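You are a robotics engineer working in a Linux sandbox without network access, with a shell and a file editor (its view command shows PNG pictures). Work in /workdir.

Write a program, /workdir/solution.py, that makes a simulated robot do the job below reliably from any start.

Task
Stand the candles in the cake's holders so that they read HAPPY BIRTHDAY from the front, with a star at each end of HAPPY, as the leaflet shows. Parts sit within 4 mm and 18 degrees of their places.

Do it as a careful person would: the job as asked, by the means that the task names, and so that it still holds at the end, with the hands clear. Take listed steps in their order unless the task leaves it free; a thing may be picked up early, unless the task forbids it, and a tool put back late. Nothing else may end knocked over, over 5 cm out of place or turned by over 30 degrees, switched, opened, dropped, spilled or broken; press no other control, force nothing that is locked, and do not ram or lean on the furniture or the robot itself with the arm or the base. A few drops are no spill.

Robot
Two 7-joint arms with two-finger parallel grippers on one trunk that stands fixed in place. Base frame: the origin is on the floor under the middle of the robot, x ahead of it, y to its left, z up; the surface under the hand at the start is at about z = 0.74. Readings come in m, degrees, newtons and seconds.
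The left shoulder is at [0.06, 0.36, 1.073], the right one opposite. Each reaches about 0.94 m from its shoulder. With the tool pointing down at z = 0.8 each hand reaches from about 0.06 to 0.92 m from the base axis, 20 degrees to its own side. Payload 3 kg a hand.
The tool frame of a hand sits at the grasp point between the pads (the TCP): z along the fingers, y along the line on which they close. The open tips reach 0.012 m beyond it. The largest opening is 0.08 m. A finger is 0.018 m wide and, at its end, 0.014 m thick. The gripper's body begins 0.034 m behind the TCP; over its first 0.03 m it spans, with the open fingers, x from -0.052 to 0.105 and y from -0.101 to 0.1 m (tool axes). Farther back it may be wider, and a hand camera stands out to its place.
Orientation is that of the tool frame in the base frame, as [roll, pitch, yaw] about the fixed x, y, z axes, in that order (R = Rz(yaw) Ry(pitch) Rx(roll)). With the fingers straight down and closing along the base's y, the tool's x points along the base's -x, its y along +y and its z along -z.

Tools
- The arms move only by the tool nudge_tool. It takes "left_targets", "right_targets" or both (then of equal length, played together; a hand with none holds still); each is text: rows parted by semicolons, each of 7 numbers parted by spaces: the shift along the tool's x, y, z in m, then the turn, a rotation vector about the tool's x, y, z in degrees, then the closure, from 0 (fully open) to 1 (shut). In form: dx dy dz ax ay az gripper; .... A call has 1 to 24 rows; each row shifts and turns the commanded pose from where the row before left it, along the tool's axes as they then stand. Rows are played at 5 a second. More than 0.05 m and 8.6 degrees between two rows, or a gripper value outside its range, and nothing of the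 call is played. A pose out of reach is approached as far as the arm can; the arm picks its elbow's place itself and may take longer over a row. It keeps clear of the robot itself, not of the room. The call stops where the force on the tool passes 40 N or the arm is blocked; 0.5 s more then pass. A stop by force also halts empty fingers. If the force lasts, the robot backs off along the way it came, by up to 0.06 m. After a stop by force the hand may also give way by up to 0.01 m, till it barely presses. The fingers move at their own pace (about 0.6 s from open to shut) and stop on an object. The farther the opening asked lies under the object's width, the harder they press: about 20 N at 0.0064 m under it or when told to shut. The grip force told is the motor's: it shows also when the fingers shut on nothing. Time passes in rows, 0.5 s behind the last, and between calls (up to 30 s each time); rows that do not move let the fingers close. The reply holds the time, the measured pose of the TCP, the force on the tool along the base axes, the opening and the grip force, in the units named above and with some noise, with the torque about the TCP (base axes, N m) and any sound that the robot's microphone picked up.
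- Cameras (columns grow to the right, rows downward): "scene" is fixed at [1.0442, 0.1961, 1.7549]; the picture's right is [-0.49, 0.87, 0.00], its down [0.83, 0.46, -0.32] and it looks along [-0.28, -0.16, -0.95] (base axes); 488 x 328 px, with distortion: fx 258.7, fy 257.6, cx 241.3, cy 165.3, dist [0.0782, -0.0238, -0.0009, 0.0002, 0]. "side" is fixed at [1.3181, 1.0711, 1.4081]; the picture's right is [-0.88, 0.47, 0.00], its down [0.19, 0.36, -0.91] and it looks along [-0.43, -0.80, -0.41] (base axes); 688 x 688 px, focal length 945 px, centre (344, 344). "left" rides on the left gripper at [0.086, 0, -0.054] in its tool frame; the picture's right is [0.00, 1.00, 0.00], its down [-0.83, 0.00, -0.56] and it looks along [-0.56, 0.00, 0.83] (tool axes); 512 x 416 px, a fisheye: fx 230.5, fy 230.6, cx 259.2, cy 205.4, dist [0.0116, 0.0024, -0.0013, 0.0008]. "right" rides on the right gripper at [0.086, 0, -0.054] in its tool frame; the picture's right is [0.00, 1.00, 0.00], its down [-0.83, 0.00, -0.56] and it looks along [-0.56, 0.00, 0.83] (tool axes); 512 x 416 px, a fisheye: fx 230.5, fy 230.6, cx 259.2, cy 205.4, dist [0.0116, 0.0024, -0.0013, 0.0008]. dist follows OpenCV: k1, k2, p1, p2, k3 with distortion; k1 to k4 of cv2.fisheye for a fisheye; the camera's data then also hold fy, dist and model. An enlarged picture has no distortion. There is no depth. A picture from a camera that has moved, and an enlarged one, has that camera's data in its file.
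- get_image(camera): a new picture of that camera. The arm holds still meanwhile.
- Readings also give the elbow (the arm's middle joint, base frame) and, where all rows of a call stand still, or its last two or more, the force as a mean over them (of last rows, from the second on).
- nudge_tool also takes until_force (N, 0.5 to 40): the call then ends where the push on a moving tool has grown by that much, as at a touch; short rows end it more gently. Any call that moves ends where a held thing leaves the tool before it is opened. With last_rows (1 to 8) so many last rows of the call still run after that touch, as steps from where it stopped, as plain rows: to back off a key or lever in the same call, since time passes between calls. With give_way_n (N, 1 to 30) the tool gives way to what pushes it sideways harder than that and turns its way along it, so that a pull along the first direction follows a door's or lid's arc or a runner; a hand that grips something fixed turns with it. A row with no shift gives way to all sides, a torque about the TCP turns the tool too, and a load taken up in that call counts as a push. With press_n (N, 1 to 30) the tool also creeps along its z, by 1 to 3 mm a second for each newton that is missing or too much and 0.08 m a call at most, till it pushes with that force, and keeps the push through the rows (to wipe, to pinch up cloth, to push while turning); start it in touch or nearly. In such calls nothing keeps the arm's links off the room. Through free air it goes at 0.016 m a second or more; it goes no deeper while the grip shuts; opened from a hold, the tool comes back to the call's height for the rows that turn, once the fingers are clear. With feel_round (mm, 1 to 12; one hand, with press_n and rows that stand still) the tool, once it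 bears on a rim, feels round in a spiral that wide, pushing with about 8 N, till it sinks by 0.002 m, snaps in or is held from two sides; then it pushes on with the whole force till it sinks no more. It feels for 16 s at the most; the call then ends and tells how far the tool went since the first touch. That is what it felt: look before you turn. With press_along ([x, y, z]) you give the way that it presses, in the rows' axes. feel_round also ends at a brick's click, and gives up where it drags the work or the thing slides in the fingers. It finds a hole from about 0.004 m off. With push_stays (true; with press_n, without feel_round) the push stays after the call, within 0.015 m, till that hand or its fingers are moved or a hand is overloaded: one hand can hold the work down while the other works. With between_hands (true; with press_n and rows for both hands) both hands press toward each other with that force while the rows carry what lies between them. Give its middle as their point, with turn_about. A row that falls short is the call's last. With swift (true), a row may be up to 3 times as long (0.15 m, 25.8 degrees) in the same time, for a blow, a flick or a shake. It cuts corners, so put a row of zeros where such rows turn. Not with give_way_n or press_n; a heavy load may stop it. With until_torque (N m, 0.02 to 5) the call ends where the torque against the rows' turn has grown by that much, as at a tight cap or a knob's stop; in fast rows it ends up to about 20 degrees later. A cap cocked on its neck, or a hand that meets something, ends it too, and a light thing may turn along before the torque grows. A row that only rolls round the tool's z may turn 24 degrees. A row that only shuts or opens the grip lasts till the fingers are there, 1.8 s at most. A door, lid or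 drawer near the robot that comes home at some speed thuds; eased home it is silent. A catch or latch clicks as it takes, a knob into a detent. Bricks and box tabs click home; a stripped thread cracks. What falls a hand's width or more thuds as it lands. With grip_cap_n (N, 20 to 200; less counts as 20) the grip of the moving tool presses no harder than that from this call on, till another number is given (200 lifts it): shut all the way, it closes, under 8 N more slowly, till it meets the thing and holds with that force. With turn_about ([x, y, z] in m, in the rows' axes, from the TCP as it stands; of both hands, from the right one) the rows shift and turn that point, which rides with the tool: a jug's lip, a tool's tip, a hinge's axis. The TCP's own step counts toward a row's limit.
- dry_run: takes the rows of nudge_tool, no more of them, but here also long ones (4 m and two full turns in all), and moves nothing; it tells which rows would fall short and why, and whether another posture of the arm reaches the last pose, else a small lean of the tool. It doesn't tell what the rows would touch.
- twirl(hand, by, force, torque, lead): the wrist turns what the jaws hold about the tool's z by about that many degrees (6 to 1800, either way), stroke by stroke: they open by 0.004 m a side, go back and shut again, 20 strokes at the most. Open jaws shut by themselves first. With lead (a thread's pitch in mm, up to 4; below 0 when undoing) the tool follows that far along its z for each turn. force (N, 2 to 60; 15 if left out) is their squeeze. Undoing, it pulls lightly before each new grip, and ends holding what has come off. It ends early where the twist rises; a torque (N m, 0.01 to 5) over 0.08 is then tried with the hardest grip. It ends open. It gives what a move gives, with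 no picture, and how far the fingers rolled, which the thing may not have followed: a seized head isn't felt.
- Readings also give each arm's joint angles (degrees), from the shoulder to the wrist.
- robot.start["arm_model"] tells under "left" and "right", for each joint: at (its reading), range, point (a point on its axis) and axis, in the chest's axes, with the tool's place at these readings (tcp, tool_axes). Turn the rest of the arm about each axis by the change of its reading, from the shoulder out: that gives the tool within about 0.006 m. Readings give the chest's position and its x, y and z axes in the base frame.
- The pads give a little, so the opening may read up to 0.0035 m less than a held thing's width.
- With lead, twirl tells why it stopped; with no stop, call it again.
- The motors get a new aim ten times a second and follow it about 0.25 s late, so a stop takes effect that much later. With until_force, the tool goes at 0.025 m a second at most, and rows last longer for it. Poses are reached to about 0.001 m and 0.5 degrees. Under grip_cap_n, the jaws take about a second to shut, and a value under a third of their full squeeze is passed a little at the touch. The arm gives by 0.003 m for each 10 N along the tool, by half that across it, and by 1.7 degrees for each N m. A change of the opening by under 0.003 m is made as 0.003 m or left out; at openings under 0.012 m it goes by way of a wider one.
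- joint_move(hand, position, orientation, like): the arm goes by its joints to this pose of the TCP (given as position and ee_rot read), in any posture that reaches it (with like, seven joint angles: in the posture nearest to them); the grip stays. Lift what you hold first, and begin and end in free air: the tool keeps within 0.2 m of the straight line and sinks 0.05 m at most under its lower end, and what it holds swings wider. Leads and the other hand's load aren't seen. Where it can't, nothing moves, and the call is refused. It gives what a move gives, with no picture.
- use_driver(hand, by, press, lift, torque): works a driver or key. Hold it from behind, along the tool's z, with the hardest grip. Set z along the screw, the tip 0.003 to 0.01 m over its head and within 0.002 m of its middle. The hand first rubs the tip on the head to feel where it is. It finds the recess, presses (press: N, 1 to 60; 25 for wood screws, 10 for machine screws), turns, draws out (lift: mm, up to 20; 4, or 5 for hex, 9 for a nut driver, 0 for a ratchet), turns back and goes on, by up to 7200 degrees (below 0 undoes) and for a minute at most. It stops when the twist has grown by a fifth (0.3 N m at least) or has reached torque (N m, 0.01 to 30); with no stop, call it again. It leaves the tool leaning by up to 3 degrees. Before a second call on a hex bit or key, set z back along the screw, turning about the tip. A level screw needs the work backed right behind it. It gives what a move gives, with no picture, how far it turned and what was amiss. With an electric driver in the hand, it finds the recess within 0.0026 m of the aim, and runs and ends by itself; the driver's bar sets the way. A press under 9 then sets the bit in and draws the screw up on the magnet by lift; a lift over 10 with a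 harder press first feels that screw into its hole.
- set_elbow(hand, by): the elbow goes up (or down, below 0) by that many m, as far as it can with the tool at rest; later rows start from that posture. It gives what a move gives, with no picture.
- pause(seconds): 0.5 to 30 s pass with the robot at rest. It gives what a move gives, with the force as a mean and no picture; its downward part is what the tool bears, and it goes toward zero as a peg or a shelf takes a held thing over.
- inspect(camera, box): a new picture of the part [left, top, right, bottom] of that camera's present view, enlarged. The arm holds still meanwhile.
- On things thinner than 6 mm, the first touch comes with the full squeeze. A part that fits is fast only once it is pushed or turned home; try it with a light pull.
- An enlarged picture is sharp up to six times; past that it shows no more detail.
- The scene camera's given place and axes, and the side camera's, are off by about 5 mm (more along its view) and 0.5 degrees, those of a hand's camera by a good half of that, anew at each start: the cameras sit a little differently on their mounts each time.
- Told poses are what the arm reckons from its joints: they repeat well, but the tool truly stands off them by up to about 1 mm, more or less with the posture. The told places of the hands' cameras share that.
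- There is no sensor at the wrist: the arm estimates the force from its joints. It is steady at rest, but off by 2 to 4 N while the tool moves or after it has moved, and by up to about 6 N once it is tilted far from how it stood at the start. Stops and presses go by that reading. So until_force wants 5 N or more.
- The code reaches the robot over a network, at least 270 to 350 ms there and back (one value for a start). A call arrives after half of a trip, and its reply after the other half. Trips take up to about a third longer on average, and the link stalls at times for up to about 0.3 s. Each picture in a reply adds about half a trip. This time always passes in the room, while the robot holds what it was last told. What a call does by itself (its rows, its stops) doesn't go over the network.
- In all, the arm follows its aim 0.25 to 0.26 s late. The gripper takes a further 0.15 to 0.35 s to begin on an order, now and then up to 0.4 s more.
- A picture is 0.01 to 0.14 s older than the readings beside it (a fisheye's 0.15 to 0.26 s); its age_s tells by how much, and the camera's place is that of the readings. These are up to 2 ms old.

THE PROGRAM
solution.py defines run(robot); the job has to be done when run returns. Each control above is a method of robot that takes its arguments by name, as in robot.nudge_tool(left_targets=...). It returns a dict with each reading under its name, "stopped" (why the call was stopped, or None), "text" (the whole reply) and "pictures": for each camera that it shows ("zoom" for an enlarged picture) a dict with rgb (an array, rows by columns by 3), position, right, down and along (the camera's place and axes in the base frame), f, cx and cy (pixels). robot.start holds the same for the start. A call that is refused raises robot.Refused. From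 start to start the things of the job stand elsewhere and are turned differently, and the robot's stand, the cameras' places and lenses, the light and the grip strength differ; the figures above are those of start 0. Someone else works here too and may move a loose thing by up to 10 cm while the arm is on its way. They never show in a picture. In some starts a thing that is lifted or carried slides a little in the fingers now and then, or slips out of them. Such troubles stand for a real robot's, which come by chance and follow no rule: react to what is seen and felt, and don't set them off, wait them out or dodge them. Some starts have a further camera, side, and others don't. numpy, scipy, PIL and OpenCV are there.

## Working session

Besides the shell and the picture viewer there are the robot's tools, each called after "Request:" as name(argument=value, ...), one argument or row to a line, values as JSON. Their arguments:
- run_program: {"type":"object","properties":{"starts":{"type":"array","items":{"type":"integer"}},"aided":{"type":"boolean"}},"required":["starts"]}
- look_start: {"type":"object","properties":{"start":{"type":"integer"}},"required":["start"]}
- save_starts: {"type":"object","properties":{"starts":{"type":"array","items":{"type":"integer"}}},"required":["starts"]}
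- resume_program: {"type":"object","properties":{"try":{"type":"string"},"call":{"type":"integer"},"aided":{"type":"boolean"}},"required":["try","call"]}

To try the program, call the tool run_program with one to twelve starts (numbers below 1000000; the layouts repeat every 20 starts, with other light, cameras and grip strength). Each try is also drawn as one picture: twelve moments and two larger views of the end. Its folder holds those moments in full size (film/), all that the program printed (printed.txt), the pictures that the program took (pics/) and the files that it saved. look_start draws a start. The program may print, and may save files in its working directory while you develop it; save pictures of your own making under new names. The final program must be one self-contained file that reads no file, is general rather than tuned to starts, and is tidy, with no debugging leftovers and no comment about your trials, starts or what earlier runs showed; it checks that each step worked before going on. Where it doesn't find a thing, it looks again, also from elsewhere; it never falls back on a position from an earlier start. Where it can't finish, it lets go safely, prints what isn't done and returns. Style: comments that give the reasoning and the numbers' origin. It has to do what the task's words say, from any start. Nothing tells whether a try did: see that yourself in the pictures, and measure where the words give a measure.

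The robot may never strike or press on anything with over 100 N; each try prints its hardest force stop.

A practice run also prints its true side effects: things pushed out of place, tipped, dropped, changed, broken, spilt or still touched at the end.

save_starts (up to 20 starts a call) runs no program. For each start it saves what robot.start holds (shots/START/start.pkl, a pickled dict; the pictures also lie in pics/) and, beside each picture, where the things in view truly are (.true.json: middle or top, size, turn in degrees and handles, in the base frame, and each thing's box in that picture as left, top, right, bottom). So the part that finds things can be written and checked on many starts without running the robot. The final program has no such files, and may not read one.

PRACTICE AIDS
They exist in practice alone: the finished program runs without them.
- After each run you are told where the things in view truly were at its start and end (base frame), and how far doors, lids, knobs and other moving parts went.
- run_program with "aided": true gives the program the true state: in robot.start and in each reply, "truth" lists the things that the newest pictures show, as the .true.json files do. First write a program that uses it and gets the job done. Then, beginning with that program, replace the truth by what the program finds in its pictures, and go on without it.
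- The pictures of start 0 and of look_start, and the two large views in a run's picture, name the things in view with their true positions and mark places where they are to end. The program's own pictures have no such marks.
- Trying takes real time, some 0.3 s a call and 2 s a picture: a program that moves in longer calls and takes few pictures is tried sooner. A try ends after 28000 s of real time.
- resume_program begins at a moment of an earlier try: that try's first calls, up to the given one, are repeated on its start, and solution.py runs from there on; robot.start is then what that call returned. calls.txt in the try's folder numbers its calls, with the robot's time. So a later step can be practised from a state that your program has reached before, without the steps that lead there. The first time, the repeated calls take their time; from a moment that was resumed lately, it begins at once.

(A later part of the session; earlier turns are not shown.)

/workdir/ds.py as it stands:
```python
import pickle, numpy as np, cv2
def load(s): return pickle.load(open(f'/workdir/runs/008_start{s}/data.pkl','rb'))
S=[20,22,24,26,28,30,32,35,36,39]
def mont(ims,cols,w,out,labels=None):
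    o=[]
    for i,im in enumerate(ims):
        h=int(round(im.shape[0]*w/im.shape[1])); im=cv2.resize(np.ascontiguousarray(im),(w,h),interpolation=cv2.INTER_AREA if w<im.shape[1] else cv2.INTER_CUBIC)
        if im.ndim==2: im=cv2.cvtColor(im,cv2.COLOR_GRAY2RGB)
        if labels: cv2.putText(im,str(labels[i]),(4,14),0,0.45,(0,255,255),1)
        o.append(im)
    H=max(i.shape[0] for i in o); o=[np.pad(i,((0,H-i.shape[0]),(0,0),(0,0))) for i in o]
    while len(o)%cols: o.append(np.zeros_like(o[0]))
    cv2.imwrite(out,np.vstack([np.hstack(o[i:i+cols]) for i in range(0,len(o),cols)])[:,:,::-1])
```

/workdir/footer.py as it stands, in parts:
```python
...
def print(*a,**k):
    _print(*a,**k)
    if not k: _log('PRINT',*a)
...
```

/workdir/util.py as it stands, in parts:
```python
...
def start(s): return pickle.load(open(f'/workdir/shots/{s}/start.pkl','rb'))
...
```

```bash
cd /workdir && sed -n 480,1000p sol.py
```

```text
    def pose(self):
        T = pose(self.readings[self.name + "_position"])
        T[:3, :3] = Rotation.from_euler("xyz", self.readings[self.name + "_ee_rot"], degrees=True).as_matrix()
        return T

    @property
    def width(self):
        return self.readings[self.name + "_width"]

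    def upright(self, position, yaw=90):
        """Fingers down; the camera points away from the robot at yaw 0, to this hand's side at 90."""
        return pose(position, (0, 0, self.side * yaw)) @ pose(turn=(180, 0, 0))

    def yaw(self, T):
        return (self.side * heading(T) + 45) % 360 - 45

    def grasp(self, lean):
        """The tool's pose in a candle's frame: pads on its faces, leaning in their plane for more reach."""
        return self.upright((0, 0, GRIP_HEIGHT)) @ pose(turn=(0, -lean, 0))

    def stretch(self, T):
        """The distance from shoulder to wrist with the tool at T."""
        to_wrist = place(T, (0, 0, -WRIST_BEHIND)) - self.shoulder
        along = to_wrist @ T[:3, 2]
        return np.hypot(np.sqrt(to_wrist @ to_wrist - along**2) - WRIST_OFFSET, along)

    def reaches(self, T):
        ahead, aside = (T[:3, 3] - self.shoulder)[:2]
        last_joint = self.yaw(T) - 180 + np.degrees(np.arctan2(-self.side * aside, ahead))
        return self.stretch(T) < LONGEST_STRETCH and last_joint < LAST_JOINT_END - 8

    def within_reach(self, T, stretch=LONGEST_STRETCH):
        while self.stretch(T) > stretch:
            T = pose(2 * MM * unit((self.shoulder - T[:3, 3]) * (1, 1, 0))) @ T
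        return T

    def play(self, rows, **options):
        """Play rows of shift and turn, and tell why the call was stopped, if it was."""
        for first in range(0, len(rows), 24):
            text = "; ".join(" ".join(f"{v:.5f}" for v in (*row, self.closure)) for row in rows[first:first + 24])
            self.readings = self.robot.nudge_tool(**{self.name + "_targets": text}, **options)
            if self.readings["stopped"]:
                return self.readings["stopped"]
        return None

    def rows(self, waypoints, step):
        rows, now = [], self.pose
        for goal in waypoints:
            shift, turn = np.split(difference(now, goal), 2)
            n = int(max(norm(shift) / step, norm(turn) / 8)) + 1  # a row may turn 8.6 degrees
            rows += [np.r_[shift / n @ pose(turn=turn * i / n)[:3, :3], turn / n] for i in range(n)]
            now = goal
        return rows + [np.zeros(6)]  # the arm and the pictures lag by a row

    def move(self, *waypoints, step=0.04):
        stopped = self.play(self.rows(waypoints, step))
        if stopped or norm(difference(self.pose, waypoints[-1])[:3]) > 0.015:
            raise Trouble(f"the {self.name} hand didn't get where it was sent ({stopped})")

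    def creep(self, T, step):
        """Go to T gently, ending at a touch, and tell whether the hand got there. The force reading
        drifts by up to 4 N in a move, so 8 N is a sure touch; a mere brush is given two more goes."""
        for _ in range(3):
            self.play(self.rows([T], step), until_force=8)
            if norm(difference(self.pose, T)[:3]) < 2.5 * MM:
                return True
        return False

    def travel(self, goal):
        """Up, across and down; the wrist turns the way that its range allows."""
        start = self.pose
        level = max(start[2, 3], goal[2, 3], CARRY_Z)
        first, last = raised(start, level - start[2, 3]), raised(goal, level - goal[2, 3])
        halfway = self.upright((first[:3, 3] + last[:3, 3]) / 2, (self.yaw(start) + self.yaw(goal)) / 2)
        path = [first, halfway, last] if abs(self.yaw(start) - self.yaw(goal)) > 135 else [first, last]
        self.move(*(self.within_reach(T) for T in [*path, goal]))

    def set_jaws(self, closure):
        if closure != self.closure:
            self.closure = closure
            self.play([np.zeros(6)], grip_cap_n=20)  # the least there is, and plenty for a candle

    def pinches_candle(self):
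        return 5.5 * MM < self.width < 9.5 * MM

    def blocks(self):
        """What of the gripper and its load stands in the camera's way."""
        boxes, gap = [PALM], self.width / 2 + MM
        for side in (-1, 1):
            boxes += [((-0.0095, side * gap, -0.006), (0.0095, side * (gap + 0.014), 0.0125)),
                      ((-0.011, side * (gap + 0.004), -0.037), (0.011, side * (gap + 0.034), -0.006))]
        return [(self.pose, *box) for box in boxes]

    def look(self, at=None, size=None, blocks=()):
        """The camera's whole picture, or an enlarged one of `size` across round the point `at`."""
        correction = np.eye(4) if self.correction is None else self.correction
        if at is None:
            picture = self.robot.get_image(camera=self.name)["pictures"][self.name]
        else:
            camera = self.pose @ self.mount @ correction
            half = min(self.lens["f"] * size / 2 / norm(at - camera[:3, 3]), 200)
            middle = np.clip(project(self.lens, camera, at), half, np.array(self.lens["rgb"].shape[1::-1]) - half)
            box = [int(v) for v in (*(middle - half), *(middle + half))]
            picture = self.robot.inspect(camera=self.name, box=box)["pictures"]["zoom"]
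        return View(picture, correction, [*self.blocks(), *blocks])

    def look_at_candle(self, T, blocks):
        return self.look(place(T, (0, 0, 0.017)), 0.07, blocks)

    def take(self, kind, grip, blocks):
        """Note a candle just grasped, and how it looks. The camera is still off by a mm or two: across the
        pads that is taken into the grip, where it cancels the same error at the holder; along them it is
        kept apart, so that it doesn't pass for a slide later on."""
        shape, T = CANDLES[kind], self.pose @ grip
        view = self.look_at_candle(T, blocks)
        seen = view.refine(shape, view.search(shape, [T], (1.5 * MM, 3 * MM, 3 * MM)), FIRM)
        self.bias = pose(difference(T, seen)[:3] * (0, 1, 1))
        self.kind, self.grip = kind, inv(self.pose) @ seen @ inv(self.bias)

    def check_grip(self, blocks):
        """See whether the candle has slid or swung between the pads. Edge-on, that shows to 2 mm only,
        so each further freedom is believed only where it fits clearly better."""
        if not self.pinches_candle():
            raise Trouble("the candle has left the fingers")
        shape, before = CANDLES[self.kind], self.pose @ self.grip @ self.bias
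        view = self.look_at_candle(before, blocks)
        T = view.refine(shape, before, FIRM)
        for angles, spread in (([0], FIRM), (range(-24, 25, 3), (MM, 3 * MM, 3 * MM, 4, 1, 1))):
            starts = [before @ pose((0, 0, -3 * MM)) @ swung((angle, 0, 0), GRIP_HEIGHT) for angle in angles]
            other = view.refine(shape, view.search(shape, starts, (0, 7 * MM, 8 * MM)), spread)
            if view.score(shape, other) > view.score(shape, T) + 0.1:
                T = other
        if view.score(shape, T) < MATCH:
            raise Trouble("the candle can't be made out in the fingers")
        self.grip = inv(self.pose) @ T @ inv(self.bias)


# ---------------------------------------------------------------- the job

Seat = namedtuple("Seat", "stand n")
Leg = namedtuple("Leg", "cost hand source target lean")  # one hand takes a candle from seat to seat

# Where the hands look over the table from: x, and y to their own side.
VANTAGES = (0.62, 0.36), (0.52, 0.22), (0.72, 0.28)
HOVER = 0.04  # over the grasp; the finger tips are then 9 mm over the wick
ABOVE_RIM = PIN_LENGTH + 8 * MM  # of the foot, for the last look before the pin goes in
# The pin has 0.4 mm of play. Let go 4 mm short, it slides home by itself, and nothing presses on the cake.
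RELEASE = 4 * MM
# Tilts and leans give reach. Their cost is about 1 each where they begin to be a risk.
PICK_TILTS, PUT_TILTS, LEANS, RELAY_COST = (0, 1.5, 3), (0, 2.5, 5), (0, -4, -8, 4, 7, 10, 13), 3
ROUNDS, LEGS_PER_HOLDER = 12, 5  # after so many, trying again is taken to be of no use


def tilted(angle):
    """A candle's top tipped toward the robot, within the play of its pin (up to 5 degrees)."""
    return swung((0, -angle, 0), -0.009)


class Job:
    def __init__(self, robot):
        self.hands = [Hand(robot, "left"), Hand(robot, "right")]
        self.cake, self.racks = None, []
        self.sockets = set()  # (side, seat) of the racks where a candle has stood; not every seat has a socket
        self.legs = Counter()  # spent on each holder

    @property
    def stands(self):
        return [self.cake, *self.racks]

    def nearer_hand(self, T):
        middle = self.cake.pose[1, 3] if self.cake else 0
        return self.hands[0 if T[1, 3] >= middle else 1]

    def park(self, hand):
        """Beside the racks, clear of the other hand and of the leaflet. From here the way up is free."""
        if self.cake and hand.side * place(inv(self.cake.pose), hand.pose[:3, 3])[1] < 0.41:
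            hand.travel(hand.upright(place(self.cake.pose, (-0.02, hand.side * 0.42, 0.17))))

    def go_high(self, hand, x, y, yaw=90):
        if hand.pose[2, 3] < HIGH_Z - 0.01:
            self.park(hand)
        hand.travel(hand.within_reach(hand.upright((x, y, HIGH_Z), yaw), EASY_STRETCH))

    # ------------------------------------------------------------ looking over the table

    def survey(self):
        """Find the cake, the racks and every candle, from further vantages if some are missing."""
        for x, y in VANTAGES:
            for hand in self.hands:
                self.go_high(hand, x, hand.side * y)
            views = [hand.look() for hand in self.hands]
            for hand in self.hands:
                self.go_high(hand, 0.6, hand.side * 0.5)
            if not self.find_cake(views):
                continue
            for hand in self.hands:
                if hand.correction is None:
                    self.calibrate(hand)
            self.racks = []
            if self.read(self.cake) and self.missing():
                self.find_racks(views)
            if not self.missing():
                return
        if self.cake is None:
            raise Trouble("the cake wasn't found")

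    def missing(self):
        return Counter(TEXT) - Counter(candle.kind for stand in self.stands for candle in stand.holds.values())

    def find_cake(self, views):
        spots = sorted((spot for view in views for spot in view.spot(Cake)), key=lambda spot: -spot[0])
        for _, T in spots[:4]:
            hand, cake = self.nearer_hand(T), Cake(T)
            cake.holds = self.cake.holds if self.cake else {}
            self.go_high(hand, *T[:2, 3])
            score, cake.pose = hand.look(T[:3, 3], 0.34).locate(cake, T, 0.025, 9)
            self.go_high(hand, 0.6, hand.side * 0.5)
            if score > MATCH:
                self.cake = cake
                return True
        return False

    def calibrate(self, hand):
        """The camera sits some mm and 0.3 degrees off its told pose. Seen with the wrist turned four
        ways, the holders come out at one and the same place only under the right correction."""
        cake, sightings = self.cake, []
        self.park(hand)
        over = place(cake.pose, (0, hand.side * 0.02, 0.115))
        for yaw, aside, down in ((180, 0, 0), (90, 0, 0), (45, 0, 0), (90, 0.05, 0.015)):
            hand.travel(hand.within_reach(hand.upright(over + (0, hand.side * aside, -down), yaw), 0.69))
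            view = hand.look()
            T = view.search(cake, [cake.pose], (0.015, 0.015, 0.009))
            T = view.refine(cake, T, (5 * MM, 5 * MM, 5 * MM, 1, 1, 2))
            seats = cake.seats[view.shows(place(T, cake.seats))]
            if view.score(cake, T) < MATCH:
                raise Trouble("the cake isn't where it was seen")
            sightings.append((view, seats, view.project(place(T, seats))))
        self.park(hand)

        def unpack(x):
            return pose(x[:3] * 4 * MM, x[3:6] * 0.35), cake.pose @ pose((*x[6:8] * 0.01, 0), (0, 0, x[8]))

        def misfit(x):
            correction, T = unpack(x)
            pixels = [project(v.picture, v.camera @ correction, place(T, seats)) - uv for v, seats, uv in sightings]
            return np.r_[np.vstack(pixels).ravel() / 0.3, x]  # in units of their usual errors

        fit = least_squares(misfit, np.zeros(9), loss="soft_l1")
        if np.median(abs(fit.fun)) > 2:
            raise Trouble("the views of the cake don't agree")
        hand.correction, cake.pose = unpack(fit.x)

    def find_racks(self, views):
        spots = [view.locate(Rack(T), T, 0.02, 9) for view in views for _, T in view.spot(Rack)[:6]]
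        for score, T in sorted(spots, key=lambda spot: -spot[0])[:6]:
            if score < FAINT_MATCH or len(self.racks) == 2:
                break
            if all(norm(difference(stand.pose, T)[:2]) > 0.13 for stand in self.stands):  # a rack's width
                rack = Rack(T)
                if self.read(rack):
                    self.racks.append(rack)
                    self.sockets |= {(self.nearer_hand(T).side, n) for n in rack.holds}

    def read(self, stand):
        """Look at a stand from behind, where the letters show, and note what stands in each seat."""
        hand = self.nearer_hand(stand.pose)
        self.go_high(hand, *place(stand.pose, (-0.21, 0, 0))[:2], 180)
        view = hand.look(stand.pose[:3, 3], 0.29)
        self.go_high(hand, 0.6, hand.side * 0.5)
        score, stand.pose = view.locate(stand, stand.pose, 0.02, 6)
        if score < MATCH:
            return False
        stand.holds = {}
        for n in range(len(stand.seats)):
            if found := view.identify(stand.seat(n)):
                stand.note(n, *found)
        return True

    # ------------------------------------------------------------ planning

    def stance(self, hand, grasp, candle, tilts, seat):
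        """The cheapest (cost, tilt) with which the hand reaches this candle's pose and touches nothing.
        `seat` is where the candle stands now, if it isn't in the hand."""
        options = []
        summits = np.vstack([stand.summits(seat.n if seat and stand is seat.stand else None) for stand in self.stands])
        for tilt in tilts:
            T = candle @ tilted(tilt) @ grasp
            local = place(inv(T), summits)
            if hand.reaches(T) and not any(((local > low) & (local < high)).all(1).any() for low, high in HAND_BOXES):
                # Fully stretched, the arm follows less well and its elbow sinks toward the leaflet.
                stretch = hand.stretch(T)
                options.append(((tilt / 3) ** 2 + stretch + (max(stretch - EASY_STRETCH, 0) / 0.004) ** 2, tilt))
        return min(options, default=(np.inf, 0))

    def put_stance(self, hand, grasp, target, source=None):
        return self.stance(hand, grasp, raised(target.stand.seat(target.n), RELEASE), PUT_TILTS, source)

    def best_leg(self, hand, source, turn, target):
        legs = []
        for lean in LEANS:
            grasp, candle = hand.grasp(lean), source.stand.seat(source.n, turn)
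            cost = (lean / 10) ** 2 + self.stance(hand, grasp, candle, PICK_TILTS, source)[0]
            legs.append(Leg(cost + self.put_stance(hand, grasp, target, source)[0], hand, source, target, lean))
        return min(legs, key=lambda leg: leg.cost)

    def spare_seats(self, stand):
        side = self.nearer_hand(stand.pose).side
        return [Seat(stand, n) for n in range(len(stand.seats))
                if n not in stand.holds and (stand is self.cake or (side, n) in self.sockets)]

    def route(self, source, target):
        """The first leg of the best way: direct, or by a spare seat from which the other hand goes on."""
        turn = source.stand.holds[source.n].turn
        leg = min((self.best_leg(hand, source, turn, target) for hand in self.hands), key=lambda leg: leg.cost)
        relays = [seat for stand in self.stands for seat in self.spare_seats(stand)]
        for relay, (one, other) in product(relays, (self.hands, self.hands[::-1])):
            if leg.cost > RELAY_COST:
                first = self.best_leg(one, source, turn, relay)
                if RELAY_COST + first.cost < leg.cost:
                    whole = RELAY_COST + first.cost + self.best_leg(other, relay, 0, target).cost
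                    leg = min(leg, first._replace(cost=whole), key=lambda leg: leg.cost)
        return leg

    def open_holders(self):
        """Those that lack their candle, with a margin to the 4 mm and 18 degrees allowed."""
        holds = self.cake.holds if self.cake else {}
        return [n for n in ORDER if n not in holds
                or holds[n].kind != TEXT[n] or holds[n].offset > 2.5 * MM or abs(holds[n].turn) > 10]

    def source_for(self, n):
        """The seat of the candle that is to go in holder n, if there is one."""
        if n in self.cake.holds:  # one that sits badly is set in anew; a stranger leaves in its own turn
            return Seat(self.cake, n) if self.cake.holds[n].kind == TEXT[n] else None
        sources = [Seat(stand, m) for stand in self.stands for m, candle in stand.holds.items()
                   if candle.kind == TEXT[n] and not (stand is self.cake and TEXT[m] == TEXT[n])]
        sources.sort(key=lambda seat: seat.stand.seat(seat.n)[1, 3])
        # Of two like candles, the one farther to the right goes to the holder farther to the right.
        rank = sum(TEXT[m] == TEXT[n] and Cake.seats[m, 1] < Cake.seats[n, 1] for m in self.open_holders())
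        return sources[min(rank, len(sources) - 1)] if sources else None

    def next_leg(self):
        for n in self.open_holders():
            source = self.source_for(n)
            if source and self.legs[n] < LEGS_PER_HOLDER:
                leg = self.route(source, Seat(self.cake, n))
                if leg.cost < np.inf:
                    self.legs[n] += 1
                    return leg
        return None

    # ------------------------------------------------------------ handling the candles

    def pick(self, hand, seat, lean):
        stand, n = seat
        kind, grasp = stand.holds[n].kind, hand.grasp(lean)
        tilt = tilted(self.stance(hand, grasp, stand.candle(n), PICK_TILTS, seat)[1])
        hand.set_jaws(AJAR)
        hand.travel(raised(stand.candle(n) @ tilt @ grasp, HOVER))
        candle = hand.look_at_candle(stand.candle(n), stand.blocks(but=n)).find_candle(kind, stand.candle(n), 8 * MM, 6)
        if candle is None:
            raise Trouble(f"the {kind} isn't where it was seen")
        goal = candle @ tilt @ grasp
        hand.move(raised(goal, HOVER - 5 * MM))
        if not hand.creep(goal, 0.005):
            raise Trouble(f"the fingers met something on their way down to the {kind}")
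        hand.set_jaws(SHUT)
        if not hand.pinches_candle():
            raise Trouble(f"the fingers didn't get hold of the {kind}")
        # The pads have drawn the candle to their middle and flat against them; along them it has stayed put.
        off = place(inv(hand.pose), goal[:3, 3])
        hand.take(kind, pose(off * (1, 0, 1)) @ inv(grasp), stand.blocks(but=n))
        if not hand.creep(raised(hand.pose, PIN_LENGTH + 0.013), 0.005):
            hand.set_jaws(AJAR)
            raise Trouble(f"the {kind} doesn't come out")
        del stand.holds[n]

    def check_stand(self, hand, stand):
        """Measure the stand's place with the very hand that works on it, which cancels that arm's errors."""
        view = hand.look(blocks=[(hand.pose @ hand.grip, *CANDLE_BOX)])
        score, T = view.locate(stand, stand.pose, 5 * MM)
        if score < MATCH:
            raise Trouble("the cake or the rack isn't where it was seen")
        stand.pose = T

    def put(self, hand, seat):
        stand, n = seat

        def tool_for(height):
            cost, tilt = self.put_stance(hand, inv(hand.grip), seat)
            if cost == np.inf:
                raise Trouble(f"held as it is, the {hand.kind} can't be brought to its seat")
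            return raised(stand.seat(n), height) @ tilted(tilt) @ inv(hand.grip)

        # From between the rows the camera sees the rims on both sides of the fingers.
        lookout = pose(-0.029 * np.sign(stand.seats[n, 0]) * stand.pose[:3, 0]) @ tool_for(0)
        hand.travel(raised(lookout, CARRY_Z - lookout[2, 3]))
        self.check_stand(hand, stand)
        hand.check_grip(stand.blocks())
        hand.move(hand.within_reach(tool_for(WICK_TOP + PIN_LENGTH + 0.01)), tool_for(ABOVE_RIM), step=0.015)
        self.check_stand(hand, stand)
        hand.check_grip(stand.blocks())
        # The funnel takes up 3 mm. A pin that lands on the rim is off along the row, where the view is weak.
        for aside in (0, 3.5 * MM, -3.5 * MM):
            shift = pose(aside * stand.pose[:3, 1])
            hand.move(shift @ tool_for(ABOVE_RIM), step=0.01)
            if hand.creep(shift @ tool_for(RELEASE), 2 * MM):
                break
            hand.move(shift @ tool_for(ABOVE_RIM), step=0.01)
        else:
            raise Trouble(f"the pin of the {hand.kind} doesn't go in")
        kind, hand.kind = hand.kind, None
        hand.set_jaws(AJAR)
        hand.move(hand.within_reach(raised(hand.pose, HOVER)), step=0.01)
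        # Seen from the side and above, a candle that is stuck too high seems to be off to the side.
        candle = hand.look_at_candle(stand.seat(n), stand.blocks()).find_candle(kind, stand.seat(n), 6 * MM, 18)
        if candle is None:
            raise Trouble(f"the {kind} doesn't stand where it was put")
        stand.note(n, kind, candle)

    def free(self, hand):
        """Get rid of a candle that is still held: into a spare seat, or failing that onto the table."""
        if not hand.pinches_candle() or hand.closure != SHUT:
            hand.kind = None
        stands = sorted(self.racks, key=lambda rack: -hand.side * rack.pose[1, 3]) + [self.cake]
        for stand in stands:
            seats = self.spare_seats(stand) if hand.kind else None
            if seats:
                try:
                    self.put(hand, min(seats, key=lambda seat: self.put_stance(hand, inv(hand.grip), seat)))
                except Trouble as trouble:
                    print("Trying another seat:", trouble)
        if hand.kind:
            self.park(hand)
            hand.creep(raised(hand.pose, TABLE_Z + PIN_LENGTH + GRIP_HEIGHT - hand.pose[2, 3]), 0.005)
            hand.kind = None
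        hand.set_jaws(AJAR)
        self.park(hand)
        hand.set_jaws(OPEN)

    def work(self):
        """One round: look the table over, then set what candles can be set. Tells whether there were any."""
        for hand in self.hands:
            self.free(hand)
        self.survey()
        busy = False
        while leg := self.next_leg():
            busy = True
            for hand in self.hands:
                if hand is not leg.hand:
                    self.park(hand)
            self.pick(leg.hand, leg.source, leg.lean)
            self.put(leg.hand, leg.target)
        return busy


def run(robot):
    job = Job(robot)
    for _ in range(ROUNDS):
        try:
            if not job.work():  # so the last round is a mere look at the result, which leaves the hands high
                break
        except (Trouble, robot.Refused) as trouble:
            print("Looking again:", trouble)
    else:
        for hand in job.hands:
            with suppress(Trouble, robot.Refused):
                job.free(hand)
    undone = [f"{TEXT[n]} in holder {n + 1}" for n in job.open_holders()]
    print("Not done: " + ", ".join(undone) if undone else "The cake reads HAPPY BIRTHDAY.")
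```

```bash
cd /workdir && ls; ls runs | tail -8; cat footer.py; cat mk.sh; cat summ.py; cat dv2.py
```

```text
aided_v1.py
base.py
collect_v2.py
ds.py
dv.py
dv2.py
exp.py
footer.py
mk.sh
mont.py
my
pics
reach.py
runs
see.py
shots
sol.py
solution.py
start0
summ.py
t1.py
t10.py
t11.py
t2.py
t3.py
t4.py
t5.py
t6.py
t7.py
t8.py
t9.py
u1.py
u10.py
u2.py
u3.py
u4.py
u5.py
u6.py
u7.py
u8.py
u9.py
util.py
008_start39
009_start41
010_start40
010_start50
011_start40
011_start42
011_start44
011_start50


# ======== DEV FOOTER
import time as _time, traceback as _tb, pickle as _pk
_LOG=open('log.txt','w'); _ST={'truth':[],'clock':0,'pics':0,'calls':0}; _VIEWS=[]
def _log(*a): print('%6.1f c%d'%(_ST['clock'],_ST['calls']),*a,file=_LOG,flush=True)
def _f(d): return '[%s]'%' '.join('%.1f'%x for x in np.r_[d[:3]*1000,d[3:]])
class _Spy:
    def __init__(s,r): s.r=r; s.start=r.start; s.Refused=r.Refused
    def __getattr__(s,name):
        def call(**kw):
            o=getattr(s.r,name)(**kw); _ST['clock']=o.get('clock',_ST['clock']); _ST['calls']+=1
            if o.get('truth'): _ST['truth']=o['truth']
            if o.get('pictures'): _ST['pics']+=1
            if o.get('stopped'): _log('   STOPPED',o['stopped'],o['left_contact_force'],o['right_contact_force'])
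            for k in o:
                if 'sound' in k or 'heard' in k: _log('   SOUND',k,o[k])
            return o
        return call
def _err(T):
    c=place(T,(0,0,0.012)); C=[t for t in _ST['truth'] if 'candle' in t['name']]
    if not C: return ''
    t=min(C,key=lambda t:norm(np.array(t['centre'])-c)); return 'err %s yaw %.1f tilt %d'%(np.round((c-t['centre'])*1000,1),heading(T)-t['yaw']+90,t['tilt'])
def _wrap(cls,name,after=None,before=None):
    f=getattr(cls,name)
    def g(self,*a,**k):
        b=before(self,*a,**k) if before else None
        o=f(self,*a,**k)
        if after: after(self,o,b,*a,**k)
        return o
    setattr(cls,name,g)
_SC=[]
_wrap(View,'score',lambda s,o,b,*a:_SC.append(o))
_sn=lambda seat:'%s%d'%('C' if isinstance(seat.stand,Cake) else 'L' if seat.stand.pose[1,3]>0 else 'R',seat.n)
_wrap(View,'find_candle',lambda s,o,b,kind,T,*a:_log('  find',kind,'%.2f'%_SC[-1],None if o is None else _f(difference(T,o))+' '+_err(o),'pic',_ST['pics']))
_wrap(Hand,'check_grip',lambda s,o,b,*a:_log('  grip askew %.2f slid %.2f firm %.2f'%(_SC[-3],_SC[-5],_SC[-4]),_f(difference(b,s.grip)),_err(s.pose@s.grip),'w',s.width),lambda s,*a:s.grip)
_wrap(Hand,'take',lambda s,o,b,k,g,bl:_log('  take %.2f'%_ST['view'].score(CANDLES[k],s.pose@s.grip@s.bias),_f(difference(g,s.grip@s.bias)),_err(s.pose@s.grip)))
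_wrap(Job,'check_stand',lambda s,o,b,h,st:_log('  stand %.2f'%_SC[-1],_f(difference(b,st.pose))),lambda s,h,st:st.pose)
_wrap(Hand,'creep',lambda s,o,b,T,*a:_log('  creep',o,_f(difference(T,s.pose)),'F',s.readings[s.name+'_contact_force'],'str %.4f'%s.stretch(T),'elb',s.readings[s.name+'_elbow']))
_wrap(Job,'next_leg',lambda s,o,b:_log('LEG',o and (o.source.stand.holds[o.source.n].kind,o.hand.name,_sn(o.source),_sn(o.target),o.lean,round(o.cost,1))))
_wrap(Job,'calibrate',lambda s,o,b,h:_log('calib',h.name,_f(difference(np.eye(4),h.correction)),'cake',_f(difference(b,s.cake.pose))),lambda s,h:s.cake.pose)
_wrap(Job,'find_cake',lambda s,o,b,v:_log('cake',o,'%.2f'%_SC[-1] if _SC else '',o and _f(difference(np.eye(4),s.cake.pose))))
_wrap(Job,'read',lambda s,o,b,st:_log('read',type(st).__name__,o,_f(difference(np.eye(4),st.pose)),'%.2f'%_SC[b],{n:'%s %.1f %.0f'%(c.kind,c.offset*1000,c.turn) for n,c in st.holds.items()},'pic',_ST['pics']),lambda s,st:len(_SC))
def _keep(s,o,b,at=None,size=None,blocks=()):
    _ST['view']=o
    _VIEWS.append(dict(bias=s.bias,pic=o.picture,camera=o.camera,blocks=o.blocks,hand=s.name,pose=s.pose,grip=s.grip,kind=s.kind,at=at,size=size,call=_ST['calls'],truth=_ST['truth'],
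        stands=[(type(st).__name__,st.pose,{n:tuple(c) for n,c in st.holds.items()}) for st in _ST['job'].stands if st]))
_wrap(Hand,'look',_keep)
_wrap(Job,'__init__',lambda s,o,b,r:_ST.update(job=s))
_run,_print=run,print
def print(*a,**k):
    _print(*a,**k)
    if not k: _log('PRINT',*a)
def run(robot):
    t=_time.time()
    try: _run(_Spy(robot))
    except Exception: _log(_tb.format_exc()); raise
    finally:
        _log('end',_ST['pics'],'pics, real %.0f s'%(_time.time()-t),'cpu %.0f'%_time.process_time())
        if KEEP: _pk.dump(_VIEWS,open('views.pkl','wb'))
KEEP=True
#!/bin/sh
# mk.sh dev -> with logging footer; mk.sh -> clean
if [ "$1" = dev ]; then cat sol.py footer.py > solution.py; else cp sol.py solution.py; fi
import sys,re,glob,numpy as np
for f in sorted(sum((glob.glob(f'/workdir/runs/{a}*/log.txt') for a in sys.argv[1:]),[])):
    L=open(f).read().splitlines(); T='\n'.join(L)
    g=lambda p:np.array([float(x) for x in re.findall(p,T)] or [np.nan])
    find=g(r'find . (\d\.\d+)'); st=g(r'stand (\d\.\d+)'); firm=g(r'firm (\d\.\d+)'); ask=g(r'askew (-?\d\.\d+)')
    print(f.split('/')[-2],'legs',T.count('LEG (') ,'find %.2f stand %.2f firm %.2f askew+%.2f'%(find.min(),st.min(),firm.min(),(ask-firm).max()),'far',g(r'(?:cake True|\]) (\d\.\d\d) [\[{]').min(),L[-1])
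    for l in L:
        m=re.search(r'grip.*?\[(.*?)\]',l); v=np.array(m.group(1).split(),float) if m else None
        m=re.search(r'(find|stand) .*?\[(.*?)\]',l); u=np.array(m.group(2).split(),float) if m else None
        if ('PRINT' in l and 'reads HAPPY' not in l) or 'STOP' in l or 'SOUND' in l or 'False' in l or ('None' in l and 'LEG' not in l) or (v is not None and (abs(v[:3]).max()>2 or abs(v[3:]).max()>3)) or (u is not None and abs(u[:3]).max()>3.2):
            print('    ',l.replace('the force on the tool changed by as much as was asked; the commanded pose now lies on the row\'s line, as far along as the tool got','force')[:200])
        m=re.search(r"LEG \((.*), (-?\d+), (?:np.float64\()?([\d.]+)",l)
        if m and (float(m.group(3))>2 or "'C" not in m.group(1).split(',')[-1]): print('    ',l.replace('np.float64',''))
# dev helpers on sol.py
from sol import *
from ds import load as load8, S, mont
import pickle, time
CAL=pickle.load(open('/workdir/my/calib.pkl','rb'))
def tool(d):
    T=np.eye(4); T[:3,3],T[:3,:3]=d['pose']; return T
def hblocks(T,width):
    boxes, gap = [PALM], width / 2 + MM
    for side in (-1, 1):
        boxes += [((-0.0095, side * gap, -0.006), (0.0095, side * (gap + 0.014), 0.0125)),((-0.011, side * (gap + 0.004), -0.037), (0.011, side * (gap + 0.034), -0.006))]
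    return [(T,*b) for b in boxes]
def view(s,d,blocks=()):
    m=CAL[s,d['h']]; T=tool(d); c=np.array([0.086,0,-0.054])
    M=pose(c+m[:3],np.degrees(m[3:6]))@pose(-c); C=camera_pose(d['pic'])
    return View(d['pic'],inv(C)@T@M@inv(T)@C,[*hblocks(T,d['width']),*blocks])
def kind(t): return '*' if 'star' in t['name'] else t['name'].split()[1].upper()
def tpose(t):
    if 'cake' in t['name']: return pose([*t['centre'][:2],0.818],[0,0,t['yaw']-90])
    return pose(np.array(t['centre'])-[0,0,0.012],[0,0,t['yaw']-90])
def draw(v,items,scale=2):
    im=cv2.resize(v.picture['rgb'],None,fx=scale,fy=scale,interpolation=cv2.INTER_CUBIC)
    for sh,T in items:
        P,n,w=v.edges(sh,T)
        for u in v.project(place(T,P)): cv2.circle(im,tuple(np.int32(np.round(((u+0.5)*scale-0.5)*16))),12,(0,255,0),-1,cv2.LINE_AA,4)
    return im
def fmt(d): return '[%s]'%' '.join('%.1f'%x for x in np.r_[d[:3]*1000,d[3:]])
def hsv(v,sh,T):
    P=place(T,sh.wax); P=P[v.shows(P)]
    if not len(P): return np.full(3,np.nan)
    c=np.median(sample(v.picture['rgb'],v.project(P)),axis=0); return cv2.cvtColor(np.float32([[c]]),cv2.COLOR_RGB2HSV)[0,0]
def views(run): return pickle.load(open(f'/workdir/runs/{run}/views.pkl','rb'))
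def mk(d,blocks=None): return View(d['pic'],inv(camera_pose(d['pic']))@d['camera'],d['blocks'] if blocks is None else blocks)
def stands(d):
    o=[]
    for name,T,holds in d['stands']:
        st={'Cake':Cake,'Rack':Rack}[name](T); st.holds={n:Candle(*c) for n,c in holds.items()}; o.append(st)
    return o
```

```bash
cd /workdir && ls runs/011_start42; sed -n 105,135p runs/011_start42/calls.txt | cut -c1-400; tail -50 runs/011_start42/log.txt | cut -c1-250
```

```text
calls.txt
film
film.png
log.txt
pics
printed.txt
solution.py
views.pkl
105 250.5 s inspect
106 253.0 s nudge_tool
107 256.0 s nudge_tool
108 256.3 s get_image
109 257.5 s inspect
110 260.3 s nudge_tool
111 260.6 s get_image
112 261.6 s inspect
113 263.4 s nudge_tool
114 266.2 s nudge_tool
115 267.6 s nudge_tool
116 269.7 s nudge_tool
117 270.0 s inspect
118 273.4 s nudge_tool
119 274.4 s nudge_tool
120 275.4 s nudge_tool
121 276.4 s nudge_tool
122 277.4 s nudge_tool
123 278.4 s nudge_tool
124 279.5 s nudge_tool
125 280.5 s nudge_tool
126 281.5 s nudge_tool
127 282.5 s nudge_tool
128 283.5 s nudge_tool
129 284.5 s nudge_tool
130 285.6 s nudge_tool
131 287.4 s nudge_tool
 171.1 c58   creep True [-0.0 0.2 0.3 -0.0 -0.0 -0.2] F [-0.3, 1.7, 0.7] str 0.6687 elb [0.331, -0.222, 1.192]
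 174.5 c61   find H 0.53 [-0.3 1.1 0.0 0.0 0.0 0.4] err [1.  1.9 0. ] yaw 0.3 tilt 0 pic 21
 174.5 c61 LEG ('A', 'right', 'R5', 'C2', 0, np.float64(1.3))
 178.3 c63   find A 0.56 [-0.7 0.1 0.0 0.0 0.0 -0.7] err [0.8 0.9 0. ] yaw 0.1 tilt 0 pic 22
 182.9 c65   creep True [-0.3 -0.7 0.1 0.1 0.2 -0.2] F [-0.1, 0.7, 0.9] str 0.5848 elb [0.3301, -0.29, 1.2429]
 185.5 c67   take 0.62 [0.1 0.0 0.9 -0.1 0.2 -0.2] err [0.5 0.9 0. ] yaw -0.5 tilt 0
 188.1 c68   creep True [-0.2 -0.1 -0.5 0.0 0.0 -0.0] F [-0.6, 0.4, 0.0] str 0.5827 elb [0.321, -0.2931, 1.2569]
 190.9 c70   stand 0.40 [-0.1 -0.3 0.0 0.0 0.0 -0.0]
 190.9 c71   grip askew 0.58 slid 0.58 firm 0.57 [0.1 -0.1 -0.4 0.1 -0.0 0.1] err [ 0.2  0.1 -0.1] yaw 0.3 tilt 0 w 0.0077
 195.1 c73   stand 0.39 [0.3 0.4 0.0 0.0 0.0 -0.0]
 195.1 c74   grip askew 0.56 slid 0.50 firm 0.60 [0.2 0.0 0.5 -0.1 0.0 0.2] err [1.  0.7 0.9] yaw 0.1 tilt 0 w 0.0077
 200.6 c76   creep True [0.4 0.2 -0.2 -0.1 -0.2 0.1] F [-2.3, 3.0, 1.4] str 0.6848 elb [0.3311, -0.206, 1.171]
 204.0 c79   find A 0.64 [-0.7 1.1 0.0 0.0 0.0 -0.1] err [1. 1. 0.] yaw -0.3 tilt 0 pic 28
 204.0 c79 LEG ('P', 'right', 'R6', 'C3', 0, np.float64(1.3))
 207.6 c81   find P 0.65 [-0.4 0.3 0.0 0.0 0.0 -0.9] err [1.1 1.  0. ] yaw -0.1 tilt 0 pic 29
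 212.1 c83   creep True [0.9 -0.4 0.0 0.1 -0.0 -0.0] F [-1.1, 1.4, 0.5] str 0.6354 elb [0.352, -0.2901, 1.2029]
 214.1 c85   take 0.60 [0.6 -0.9 1.8 0.0 0.3 -0.2] err [1.1 1.  0. ] yaw -0.3 tilt 0
 216.6 c86   creep True [-0.6 -0.2 0.2 -0.0 -0.0 -0.0] F [0.3, 1.5, 0.2] str 0.6325 elb [0.345, -0.2921, 1.217]
 219.7 c88   stand 0.39 [-0.1 -0.9 0.0 0.0 0.0 0.0]
 219.7 c89   grip askew 0.61 slid 0.58 firm 0.58 [-0.1 0.0 -0.4 0.1 -0.2 0.1] err [ 0.9  0.8 -0.4] yaw -0.3 tilt 0 w 0.0077
 223.6 c91   stand 0.35 [-0.1 0.9 0.0 0.0 0.0 -0.0]
 223.6 c92   grip askew 0.56 slid 0.56 firm 0.56 [-0.0 -0.1 0.6 -0.2 -0.0 0.0] err [ 0.7  0.8 -0.3] yaw -0.3 tilt 0 w 0.0077
 229.2 c94   creep True [0.0 -0.0 1.0 -0.1 -0.2 0.1] F [-0.5, 1.6, 0.3] str 0.7037 elb [0.3302, -0.187, 1.135]
 232.5 c97   find P 0.71 [-0.1 1.0 0.0 0.0 0.0 -0.0] err [0.6 1.7 0. ] yaw -0.2 tilt 0 pic 35
 232.5 c97 LEG ('P', 'left', 'L0', 'C4', 0, np.float64(1.1))
 243.7 c101   find P 0.52 [0.6 -1.2 0.0 0.0 0.0 0.2] err [-0.5 -1.1  0. ] yaw -0.3 tilt 0 pic 36
 248.4 c103   creep True [-0.2 -0.7 -0.9 0.1 0.2 0.1] F [0.5, 0.0, -0.2] str 0.4839 elb [0.2869, 0.3001, 1.3001]
 250.2 c105   take 0.53 [0.0 1.4 1.6 -0.3 -0.1 -0.1] err [-0.2 -1.   0. ] yaw 0.4 tilt 0
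 253.0 c106   creep True [-0.4 0.4 -0.3 0.0 0.0 -0.0] F [-1.4, -0.2, -1.8] str 0.4802 elb [0.2731, 0.3031, 1.3139]
 256.0 c108   stand 0.39 [-2.1 0.1 0.0 0.0 0.0 0.1]
 256.0 c109   grip askew 0.52 slid 0.52 firm 0.52 [0.1 -0.2 -0.3 -0.2 0.1 0.0] err [-0.5 -0.3  0.4] yaw 0.0 tilt 0 w 0.0077
 260.3 c111   stand 0.34 [0.3 -0.4 0.0 0.0 0.0 0.1]
 260.3 c112   grip askew 0.43 slid 0.55 firm 0.55 [-0.2 -0.2 0.3 -0.0 -0.2 0.3] err [-0.9 -0.8  0.1] yaw 0.3 tilt 0 w 0.0077
 266.2 c114   creep True [-0.2 0.2 0.2 0.0 -0.3 0.2] F [-0.2, -0.5, 0.9] str 0.5947 elb [0.298, 0.242, 1.263]
 269.7 c117   find P 0.50 [0.5 -0.5 0.0 0.0 0.0 -0.2] err [-0.5 -1.2  0. ] yaw -0.1 tilt 0 pic 42
 269.7 c117 LEG ('Y', 'left', 'R0', 'C5', 4, np.float64(1.4))
 273.4 c118 PRINT Looking again: the left hand didn't get where it was sent (None)
 274.4 c119 PRINT Looking again: the left hand didn't get where it was sent (None)
 275.4 c120 PRINT Looking again: the left hand didn't get where it was sent (None)
 276.4 c121 PRINT Looking again: the left hand didn't get where it was sent (None)
 277.4 c122 PRINT Looking again: the left hand didn't get where it was sent (None)
 278.4 c123 PRINT Looking again: the left hand didn't get where it was sent (None)
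 279.5 c124 PRINT Looking again: the left hand didn't get where it was sent (None)
 280.5 c125 PRINT Looking again: the left hand didn't get where it was sent (None)
 281.5 c126 PRINT Looking again: the left hand didn't get where it was sent (None)
 282.5 c127 PRINT Looking again: the left hand didn't get where it was sent (None)
 283.5 c128 PRINT Looking again: the left hand didn't get where it was sent (None)
 284.5 c129 PRINT Looking again: the left hand didn't get where it was sent (None)
 287.4 c131 PRINT Not done: Y in holder 6, * in holder 1, * in holder 7, B in holder 8, I in holder 9, R in holder 10, T in holder 11, H in holder 12, D in holder 13, A in holder 14, Y in holder 15
 287.4 c131 end 42 pics, real 219 s cpu 53
```

```bash
cd /workdir && cat > solution.py <<'EOF'
import numpy as np
def run(robot):
    print(robot.start['text'])
    print([k for k in robot.start])
    o=robot.nudge_tool(left_targets="0 0 -0.02 0 0 0 0.7; 0 0 0 0 0 0 0.7")
    print(o['text'])
    o=robot.nudge_tool(left_targets="0.03 0 0 0 0 0 0.7; 0 0 0 0 0 0 0.7")
    print(o['text'])
    o=robot.nudge_tool(left_targets="0.04 0 0 0 0 0 0.7;0.04 0 0 0 0 0 0.7;0.04 0 0 0 0 0 0.7; 0 0 0 0 0 0 0.7")
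    print(o['text'])
    o=robot.get_image(camera='scene')
EOF
```

```text
(no output)
```

Request:
resume_program(
  try="011_start42",
  call=118,
  aided=true,
)

```text
start 42: the program ran to its end; ended at 278 s after 4 calls; force stops 0; side effects: none; picture: runs/012_start42/film.png
truly, at the start (base frame, m): birthday cake middle [0.731, 0.102, 0.779], turned 86.0 degrees; star candle middle [0.623, 0.389, 0.778], turned 92.0 degrees; letter h candle middle [0.683, -0.19, 0.778], turned 90.0 degrees; letter a candle middle [0.733, 0.324, 0.778], turned 92.0 degrees; letter p candle middle [0.737, -0.122, 0.778], turned 90.0 degrees; letter p candle middle [0.625, 0.321, 0.778], turned 92.0 degrees; letter y candle middle [0.629, -0.19, 0.778], turned 90.0 degrees; star candle middle [0.791, -0.122, 0.778], turned 90.0 degrees; letter b candle middle [0.787, 0.325, 0.778], turned 92.0 degrees; letter i candle middle [0.737, -0.19, 0.778], turned 90.0 degrees; letter r candle middle [0.679, 0.322, 0.778], turned 92.0 degrees; letter t candle middle [0.629, -0.122, 0.778], turned 90.0 degrees; letter h candle middle [0.731, 0.392, 0.778], turned 92.0 degrees; letter d candle middle [0.791, -0.19, 0.778], turned 90.0 degrees; letter a candle middle [0.683, -0.122, 0.778], turned 90.0 degrees; letter y candle middle [0.677, 0.39, 0.778], turned 92.0 degrees
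truly, at the end (base frame, m): birthday cake middle [0.731, 0.102, 0.779], turned 86.0 degrees; star candle middle [0.623, 0.389, 0.778], turned 92.0 degrees; letter h candle middle [0.697, 0.042, 0.83], turned 86.0 degrees; letter a candle middle [0.733, 0.324, 0.778], turned 92.0 degrees; letter p candle middle [0.702, 0.104, 0.83], turned 86.0 degrees; letter p candle middle [0.704, 0.136, 0.83], turned 86.0 degrees; letter y candle middle [0.63, -0.19, 0.778], turned 90.0 degrees; star candle middle [0.792, -0.122, 0.778], turned 90.0 degrees; letter b candle middle [0.787, 0.325, 0.778], turned 92.0 degrees; letter i candle middle [0.738, -0.19, 0.778], turned 90.0 degrees; letter r candle middle [0.679, 0.322, 0.778], turned 92.0 degrees; letter t candle middle [0.63, -0.122, 0.778], turned 90.0 degrees; letter h candle middle [0.731, 0.392, 0.778], turned 92.0 degrees; letter d candle middle [0.792, -0.19, 0.778], turned 90.0 degrees; letter a candle middle [0.699, 0.074, 0.83], turned 86.0 degrees; letter y candle middle [0.677, 0.39, 0.778], turned 92.0 degrees
', 'pictures', 'arm_model']
clock: 274.4
left_position: [0.6339, -0.1788, 0.9191]
left_ee_rot: [179.8, 3.7, 90.5]
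left_contact_force: [0.7, -0.1, -2.1]
left_wrist_torque: [0.15, 0.05, 0.2]
left_width: 0.0238
left_finger_force: 0.0
left_joint angles: [46.6, 54.0, -6.8, 58.8, 8.9, 65.0, -50.4]
left_elbow: [0.276, 0.146, 1.193]
left hand out of reach, approached as far as the arm can: row 1 (row 1: the arm would meet the other arm; short by 0.015 m and 0.0 degrees)
right_position: [0.6818, -0.3146, 0.9892]
right_ee_rot: [-180.0, -0.4, -90.0]
right_contact_force: [0.4, 1.5, 0.2]
right_wrist_torque: [-0.15, 0.21, 0.04]
right_width: 0.0238
right_finger_force: 0.0
right_joint angles: [-5.3, 17.8, 10.3, 107.6, -4.3, 55.0, -83.0]
right_elbow: [0.2338, -0.3611, 1.3491]
left joints allow a turn about the tool's z of: [170.0, 0.0]
chest position: [0.0002, 0.0001, 1.0728]
chest axes: [[1.0, 0.0, 0.0], [0.0, 1.0, 0.0], [0.0, 0.0, 1.0]]
clock: 275.6
left_position: [0.6343, -0.1489, 0.9174]
left_ee_rot: [179.8, 3.8, 90.5]
left_contact_force: [-0.5, -1.1, 0.0]
left_wrist_torque: [0.26, 0.05, 0.22]
left_width: 0.0238
left_finger_force: 0.0
left_joint angles: [46.9, 48.6, -8.9, 68.8, 10.7, 60.7, -53.4]
left_elbow: [0.2681, 0.1561, 1.2212]
right_position: [0.6818, -0.3144, 0.9891]
right_ee_rot: [-180.0, -0.4, -90.0]
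right_contact_force: [0.5, 2.1, 0.4]
right_wrist_torque: [-0.25, 0.22, 0.09]
right_width: 0.0238
right_finger_force: 0.1
right_joint angles: [-5.2, 17.8, 10.3, 107.5, -4.3, 55.0, -82.9]
right_elbow: [0.2349, -0.3611, 1.3489]
left joints allow a turn about the tool's z of: [170.0, -180.0]
chest position: [0.0002, 0.0001, 1.0728]
chest axes: [[1.0, 0.0001, 0.0], [-0.0001, 1.0, 0.0], [0.0, 0.0, 1.0]]
clock: 277.2
left_position: [0.6327, -0.0288, 0.9096]
left_ee_rot: [179.8, 3.8, 90.5]
left_contact_force: [0.3, -0.3, -0.2]
left_wrist_torque: [0.0, -0.03, 0.27]
left_width: 0.0238
left_finger_force: 0.2
left_joint angles: [41.5, 34.4, -9.2, 94.6, 10.8, 49.5, -62.4]
left_elbow: [0.253, 0.2069, 1.2881]
right_position: [0.6819, -0.314, 0.9893]
right_ee_rot: [-180.0, -0.4, -90.0]
right_contact_force: [0.0, 1.4, 1.2]
right_wrist_torque: [-0.21, 0.05, 0.12]
right_width: 0.0238
right_finger_force: 0.0
right_joint angles: [-5.2, 17.8, 10.3, 107.5, -4.3, 55.0, -82.9]
right_elbow: [0.2341, -0.3609, 1.3491]
left joints allow a turn about the tool's z of: [180.0, -200.0]
chest position: [0.0002, 0.0002, 1.0728]
chest axes: [[1.0, 0.0001, 0.0], [-0.0001, 1.0, 0.0], [0.0, 0.0, 1.0]]
```

```bash
cd /workdir && grep -h "LEG (" runs/0*/log.txt | sed 's/np.float64//' | grep -E "'left', 'R|'right', 'L|'left', '[CL][0-9]+', 'R|'right', '[CR][0-9]+', 'L" ; python3 summ.py 011; ls shots | head -30
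```

```text
 137.6 c58 LEG ('A', 'left', 'R5', 'C2', 0, 0.0)
 541.0 c285 LEG ('R', 'left', 'R5', 'C9', 0, 0.0)
 581.9 c309 LEG ('T', 'left', 'R4', 'C10', 0, 0.0)
 716.9 c374 LEG ('H', 'left', 'R4', 'C11', 0, 0.0)
 830.5 c423 LEG ('H', 'left', 'R4', 'C11', 0, 0.0)
 941.4 c471 LEG ('H', 'left', 'R4', 'C11', 0, 0.0)
1052.4 c519 LEG ('H', 'left', 'R4', 'C11', 0, 0.0)
1461.4 c707 LEG ('H', 'left', 'R4', 'C1', 0, 0.0)
1662.9 c787 LEG ('H', 'left', 'R4', 'C1', 0, 0.0)
1866.4 c869 LEG ('H', 'left', 'R4', 'C1', 0, 0.0)
2037.8 c940 LEG ('H', 'left', 'R4', 'C1', 0, 0.0)
 638.5 c289 LEG ('T', 'left', 'R4', 'C10', 0, (1.4))
 725.6 c341 LEG ('D', 'left', 'R4', 'C12', 0, (1.4))
1247.0 c452 LEG ('R', 'right', 'L0', 'C9', 7, (3.5))
 723.5 c312 LEG ('T', 'left', 'R4', 'C10', 0, (1.4))
 812.7 c367 LEG ('D', 'left', 'R4', 'C12', 0, (1.4))
 269.7 c117 LEG ('Y', 'left', 'R0', 'C5', 4, (1.4))
 446.1 c228 LEG ('T', 'left', 'R4', 'C10', 0, (1.3))
 536.6 c283 LEG ('D', 'left', 'R4', 'C12', 0, (1.3))
 399.4 c189 LEG ('B', 'right', 'L0', 'C7', 7, (3.6))
 499.4 c245 LEG ('R', 'right', 'L0', 'C9', 7, (3.3))
011_start40 legs 16 find 0.13 stand 0.36 firm 0.14 askew+0.15 far 0.29 1097.3 c461 end 165 pics, real 817 s cpu 265
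      259.7 c117 LEG ('Y', 'right', 'R0', 'C5', 13, (3.8))
      283.4 c130 PRINT Looking again: the cake or the rack isn't where it was seen
      293.4 c137   grip askew 0.29 slid 0.15 firm 0.14 [-0.7 -13.0 6.5 -23.6 0.6 0.4] err [ 0.7 -5.8  6. ] yaw 0.2 tilt 0 w 0.0077
      302.6 c142   find Y 0.13 None pic 52
      302.6 c142 PRINT Trying another seat: the Y doesn't stand where it was put
      561.5 c217 LEG ('*', 'right', 'R7', 'C0', 13, (5.3))
      780.3 c348 LEG ('D', 'right', 'R3', 'R4', 4, (6.1))
     1097.3 c461 PRINT Not done: Y in holder 15
011_start42 legs 5 find 0.49 stand 0.34 firm 0.49 askew+0.05 far 0.39  287.4 c131 end 42 pics, real 219 s cpu 53
      273.4 c118 PRINT Looking again: the left hand didn't get where it was sent (None)
      274.4 c119 PRINT Looking again: the left hand didn't get where it was sent (None)
      275.4 c120 PRINT Looking again: the left hand didn't get where it was sent (None)
      276.4 c121 PRINT Looking again: the left hand didn't get where it was sent (None)
      277.4 c122 PRINT Looking again: the left hand didn't get where it was sent (None)
      278.4 c123 PRINT Looking again: the left hand didn't get where it was sent (None)
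      279.5 c124 PRINT Looking again: the left hand didn't get where it was sent (None)
      280.5 c125 PRINT Looking again: the left hand didn't get where it was sent (None)
      281.5 c126 PRINT Looking again: the left hand didn't get where it was sent (None)
      282.5 c127 PRINT Looking again: the left hand didn't get where it was sent (None)
      283.5 c128 PRINT Looking again: the left hand didn't get where it was sent (None)
      284.5 c129 PRINT Looking again: the left hand didn't get where it was sent (None)
      287.4 c131 PRINT Not done: Y in holder 6, * in holder 1, * in holder 7, B in holder 8, I in holder 9, R in holder 10, T in holder 11, H in holder 12, D in holder 13, A in holder 14, Y in holder 15
011_start44 legs 16 find 0.38 stand 0.32 firm 0.31 askew+0.23 far 0.42  665.5 c353 end 130 pics, real 503 s cpu 96
      265.0 c119   find Y 0.50 [-1.0 3.8 0.0 0.0 0.0 -0.7] err [0.1 2.9 0. ] yaw 0.1 tilt 0 pic 43
      504.0 c264 LEG ('D', 'right', 'R3', 'R4', 0, (5.5))
      528.2 c277   stand 0.38 [-0.5 4.1 0.0 0.0 0.0 0.1]
      546.1 c286   find D 0.38 [0.1 -4.4 0.0 0.0 0.0 -1.6] err [ 0.  -2.6  0. ] yaw -1.4 tilt 0 pic 106
011_start50 legs 17 find 0.47 stand 0.29 firm 0.39 askew+0.21 far 0.44  742.8 c372 end 137 pics, real 545 s cpu 97
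      369.3 c171 LEG ('B', 'left', 'L3', 'L0', 4, (9.3))
      373.4 c173   find B 0.57 [-0.2 -3.8 0.0 0.0 0.0 0.2] err [ 0.6 -1.8  0. ] yaw 0.1 tilt 0 pic 64
      399.4 c189 LEG ('B', 'right', 'L0', 'C7', 7, (3.6))
      409.2 c192   find B 0.58 [-2.5 3.6 0.0 0.0 0.0 -0.1] err [-1.1  2.   0. ] yaw 0.5 tilt 0 pic 71
      466.6 c226 LEG ('R', 'left', 'L1', 'L0', 0, (7.8))
      499.4 c245 LEG ('R', 'right', 'L0', 'C9', 7, (3.3))
      566.4 c282 LEG ('H', 'left', 'L6', 'C11', 13, (6.9))
      601.1 c301 LEG ('D', 'right', 'R3', 'C12', 4, (2.4))
      636.6 c320 LEG ('A', 'left', 'L2', 'C13', 7, (2.2))
0
1
10
11
12
13
14
15
16
17
18
19
2
3
4
5
6
7
8
9
```

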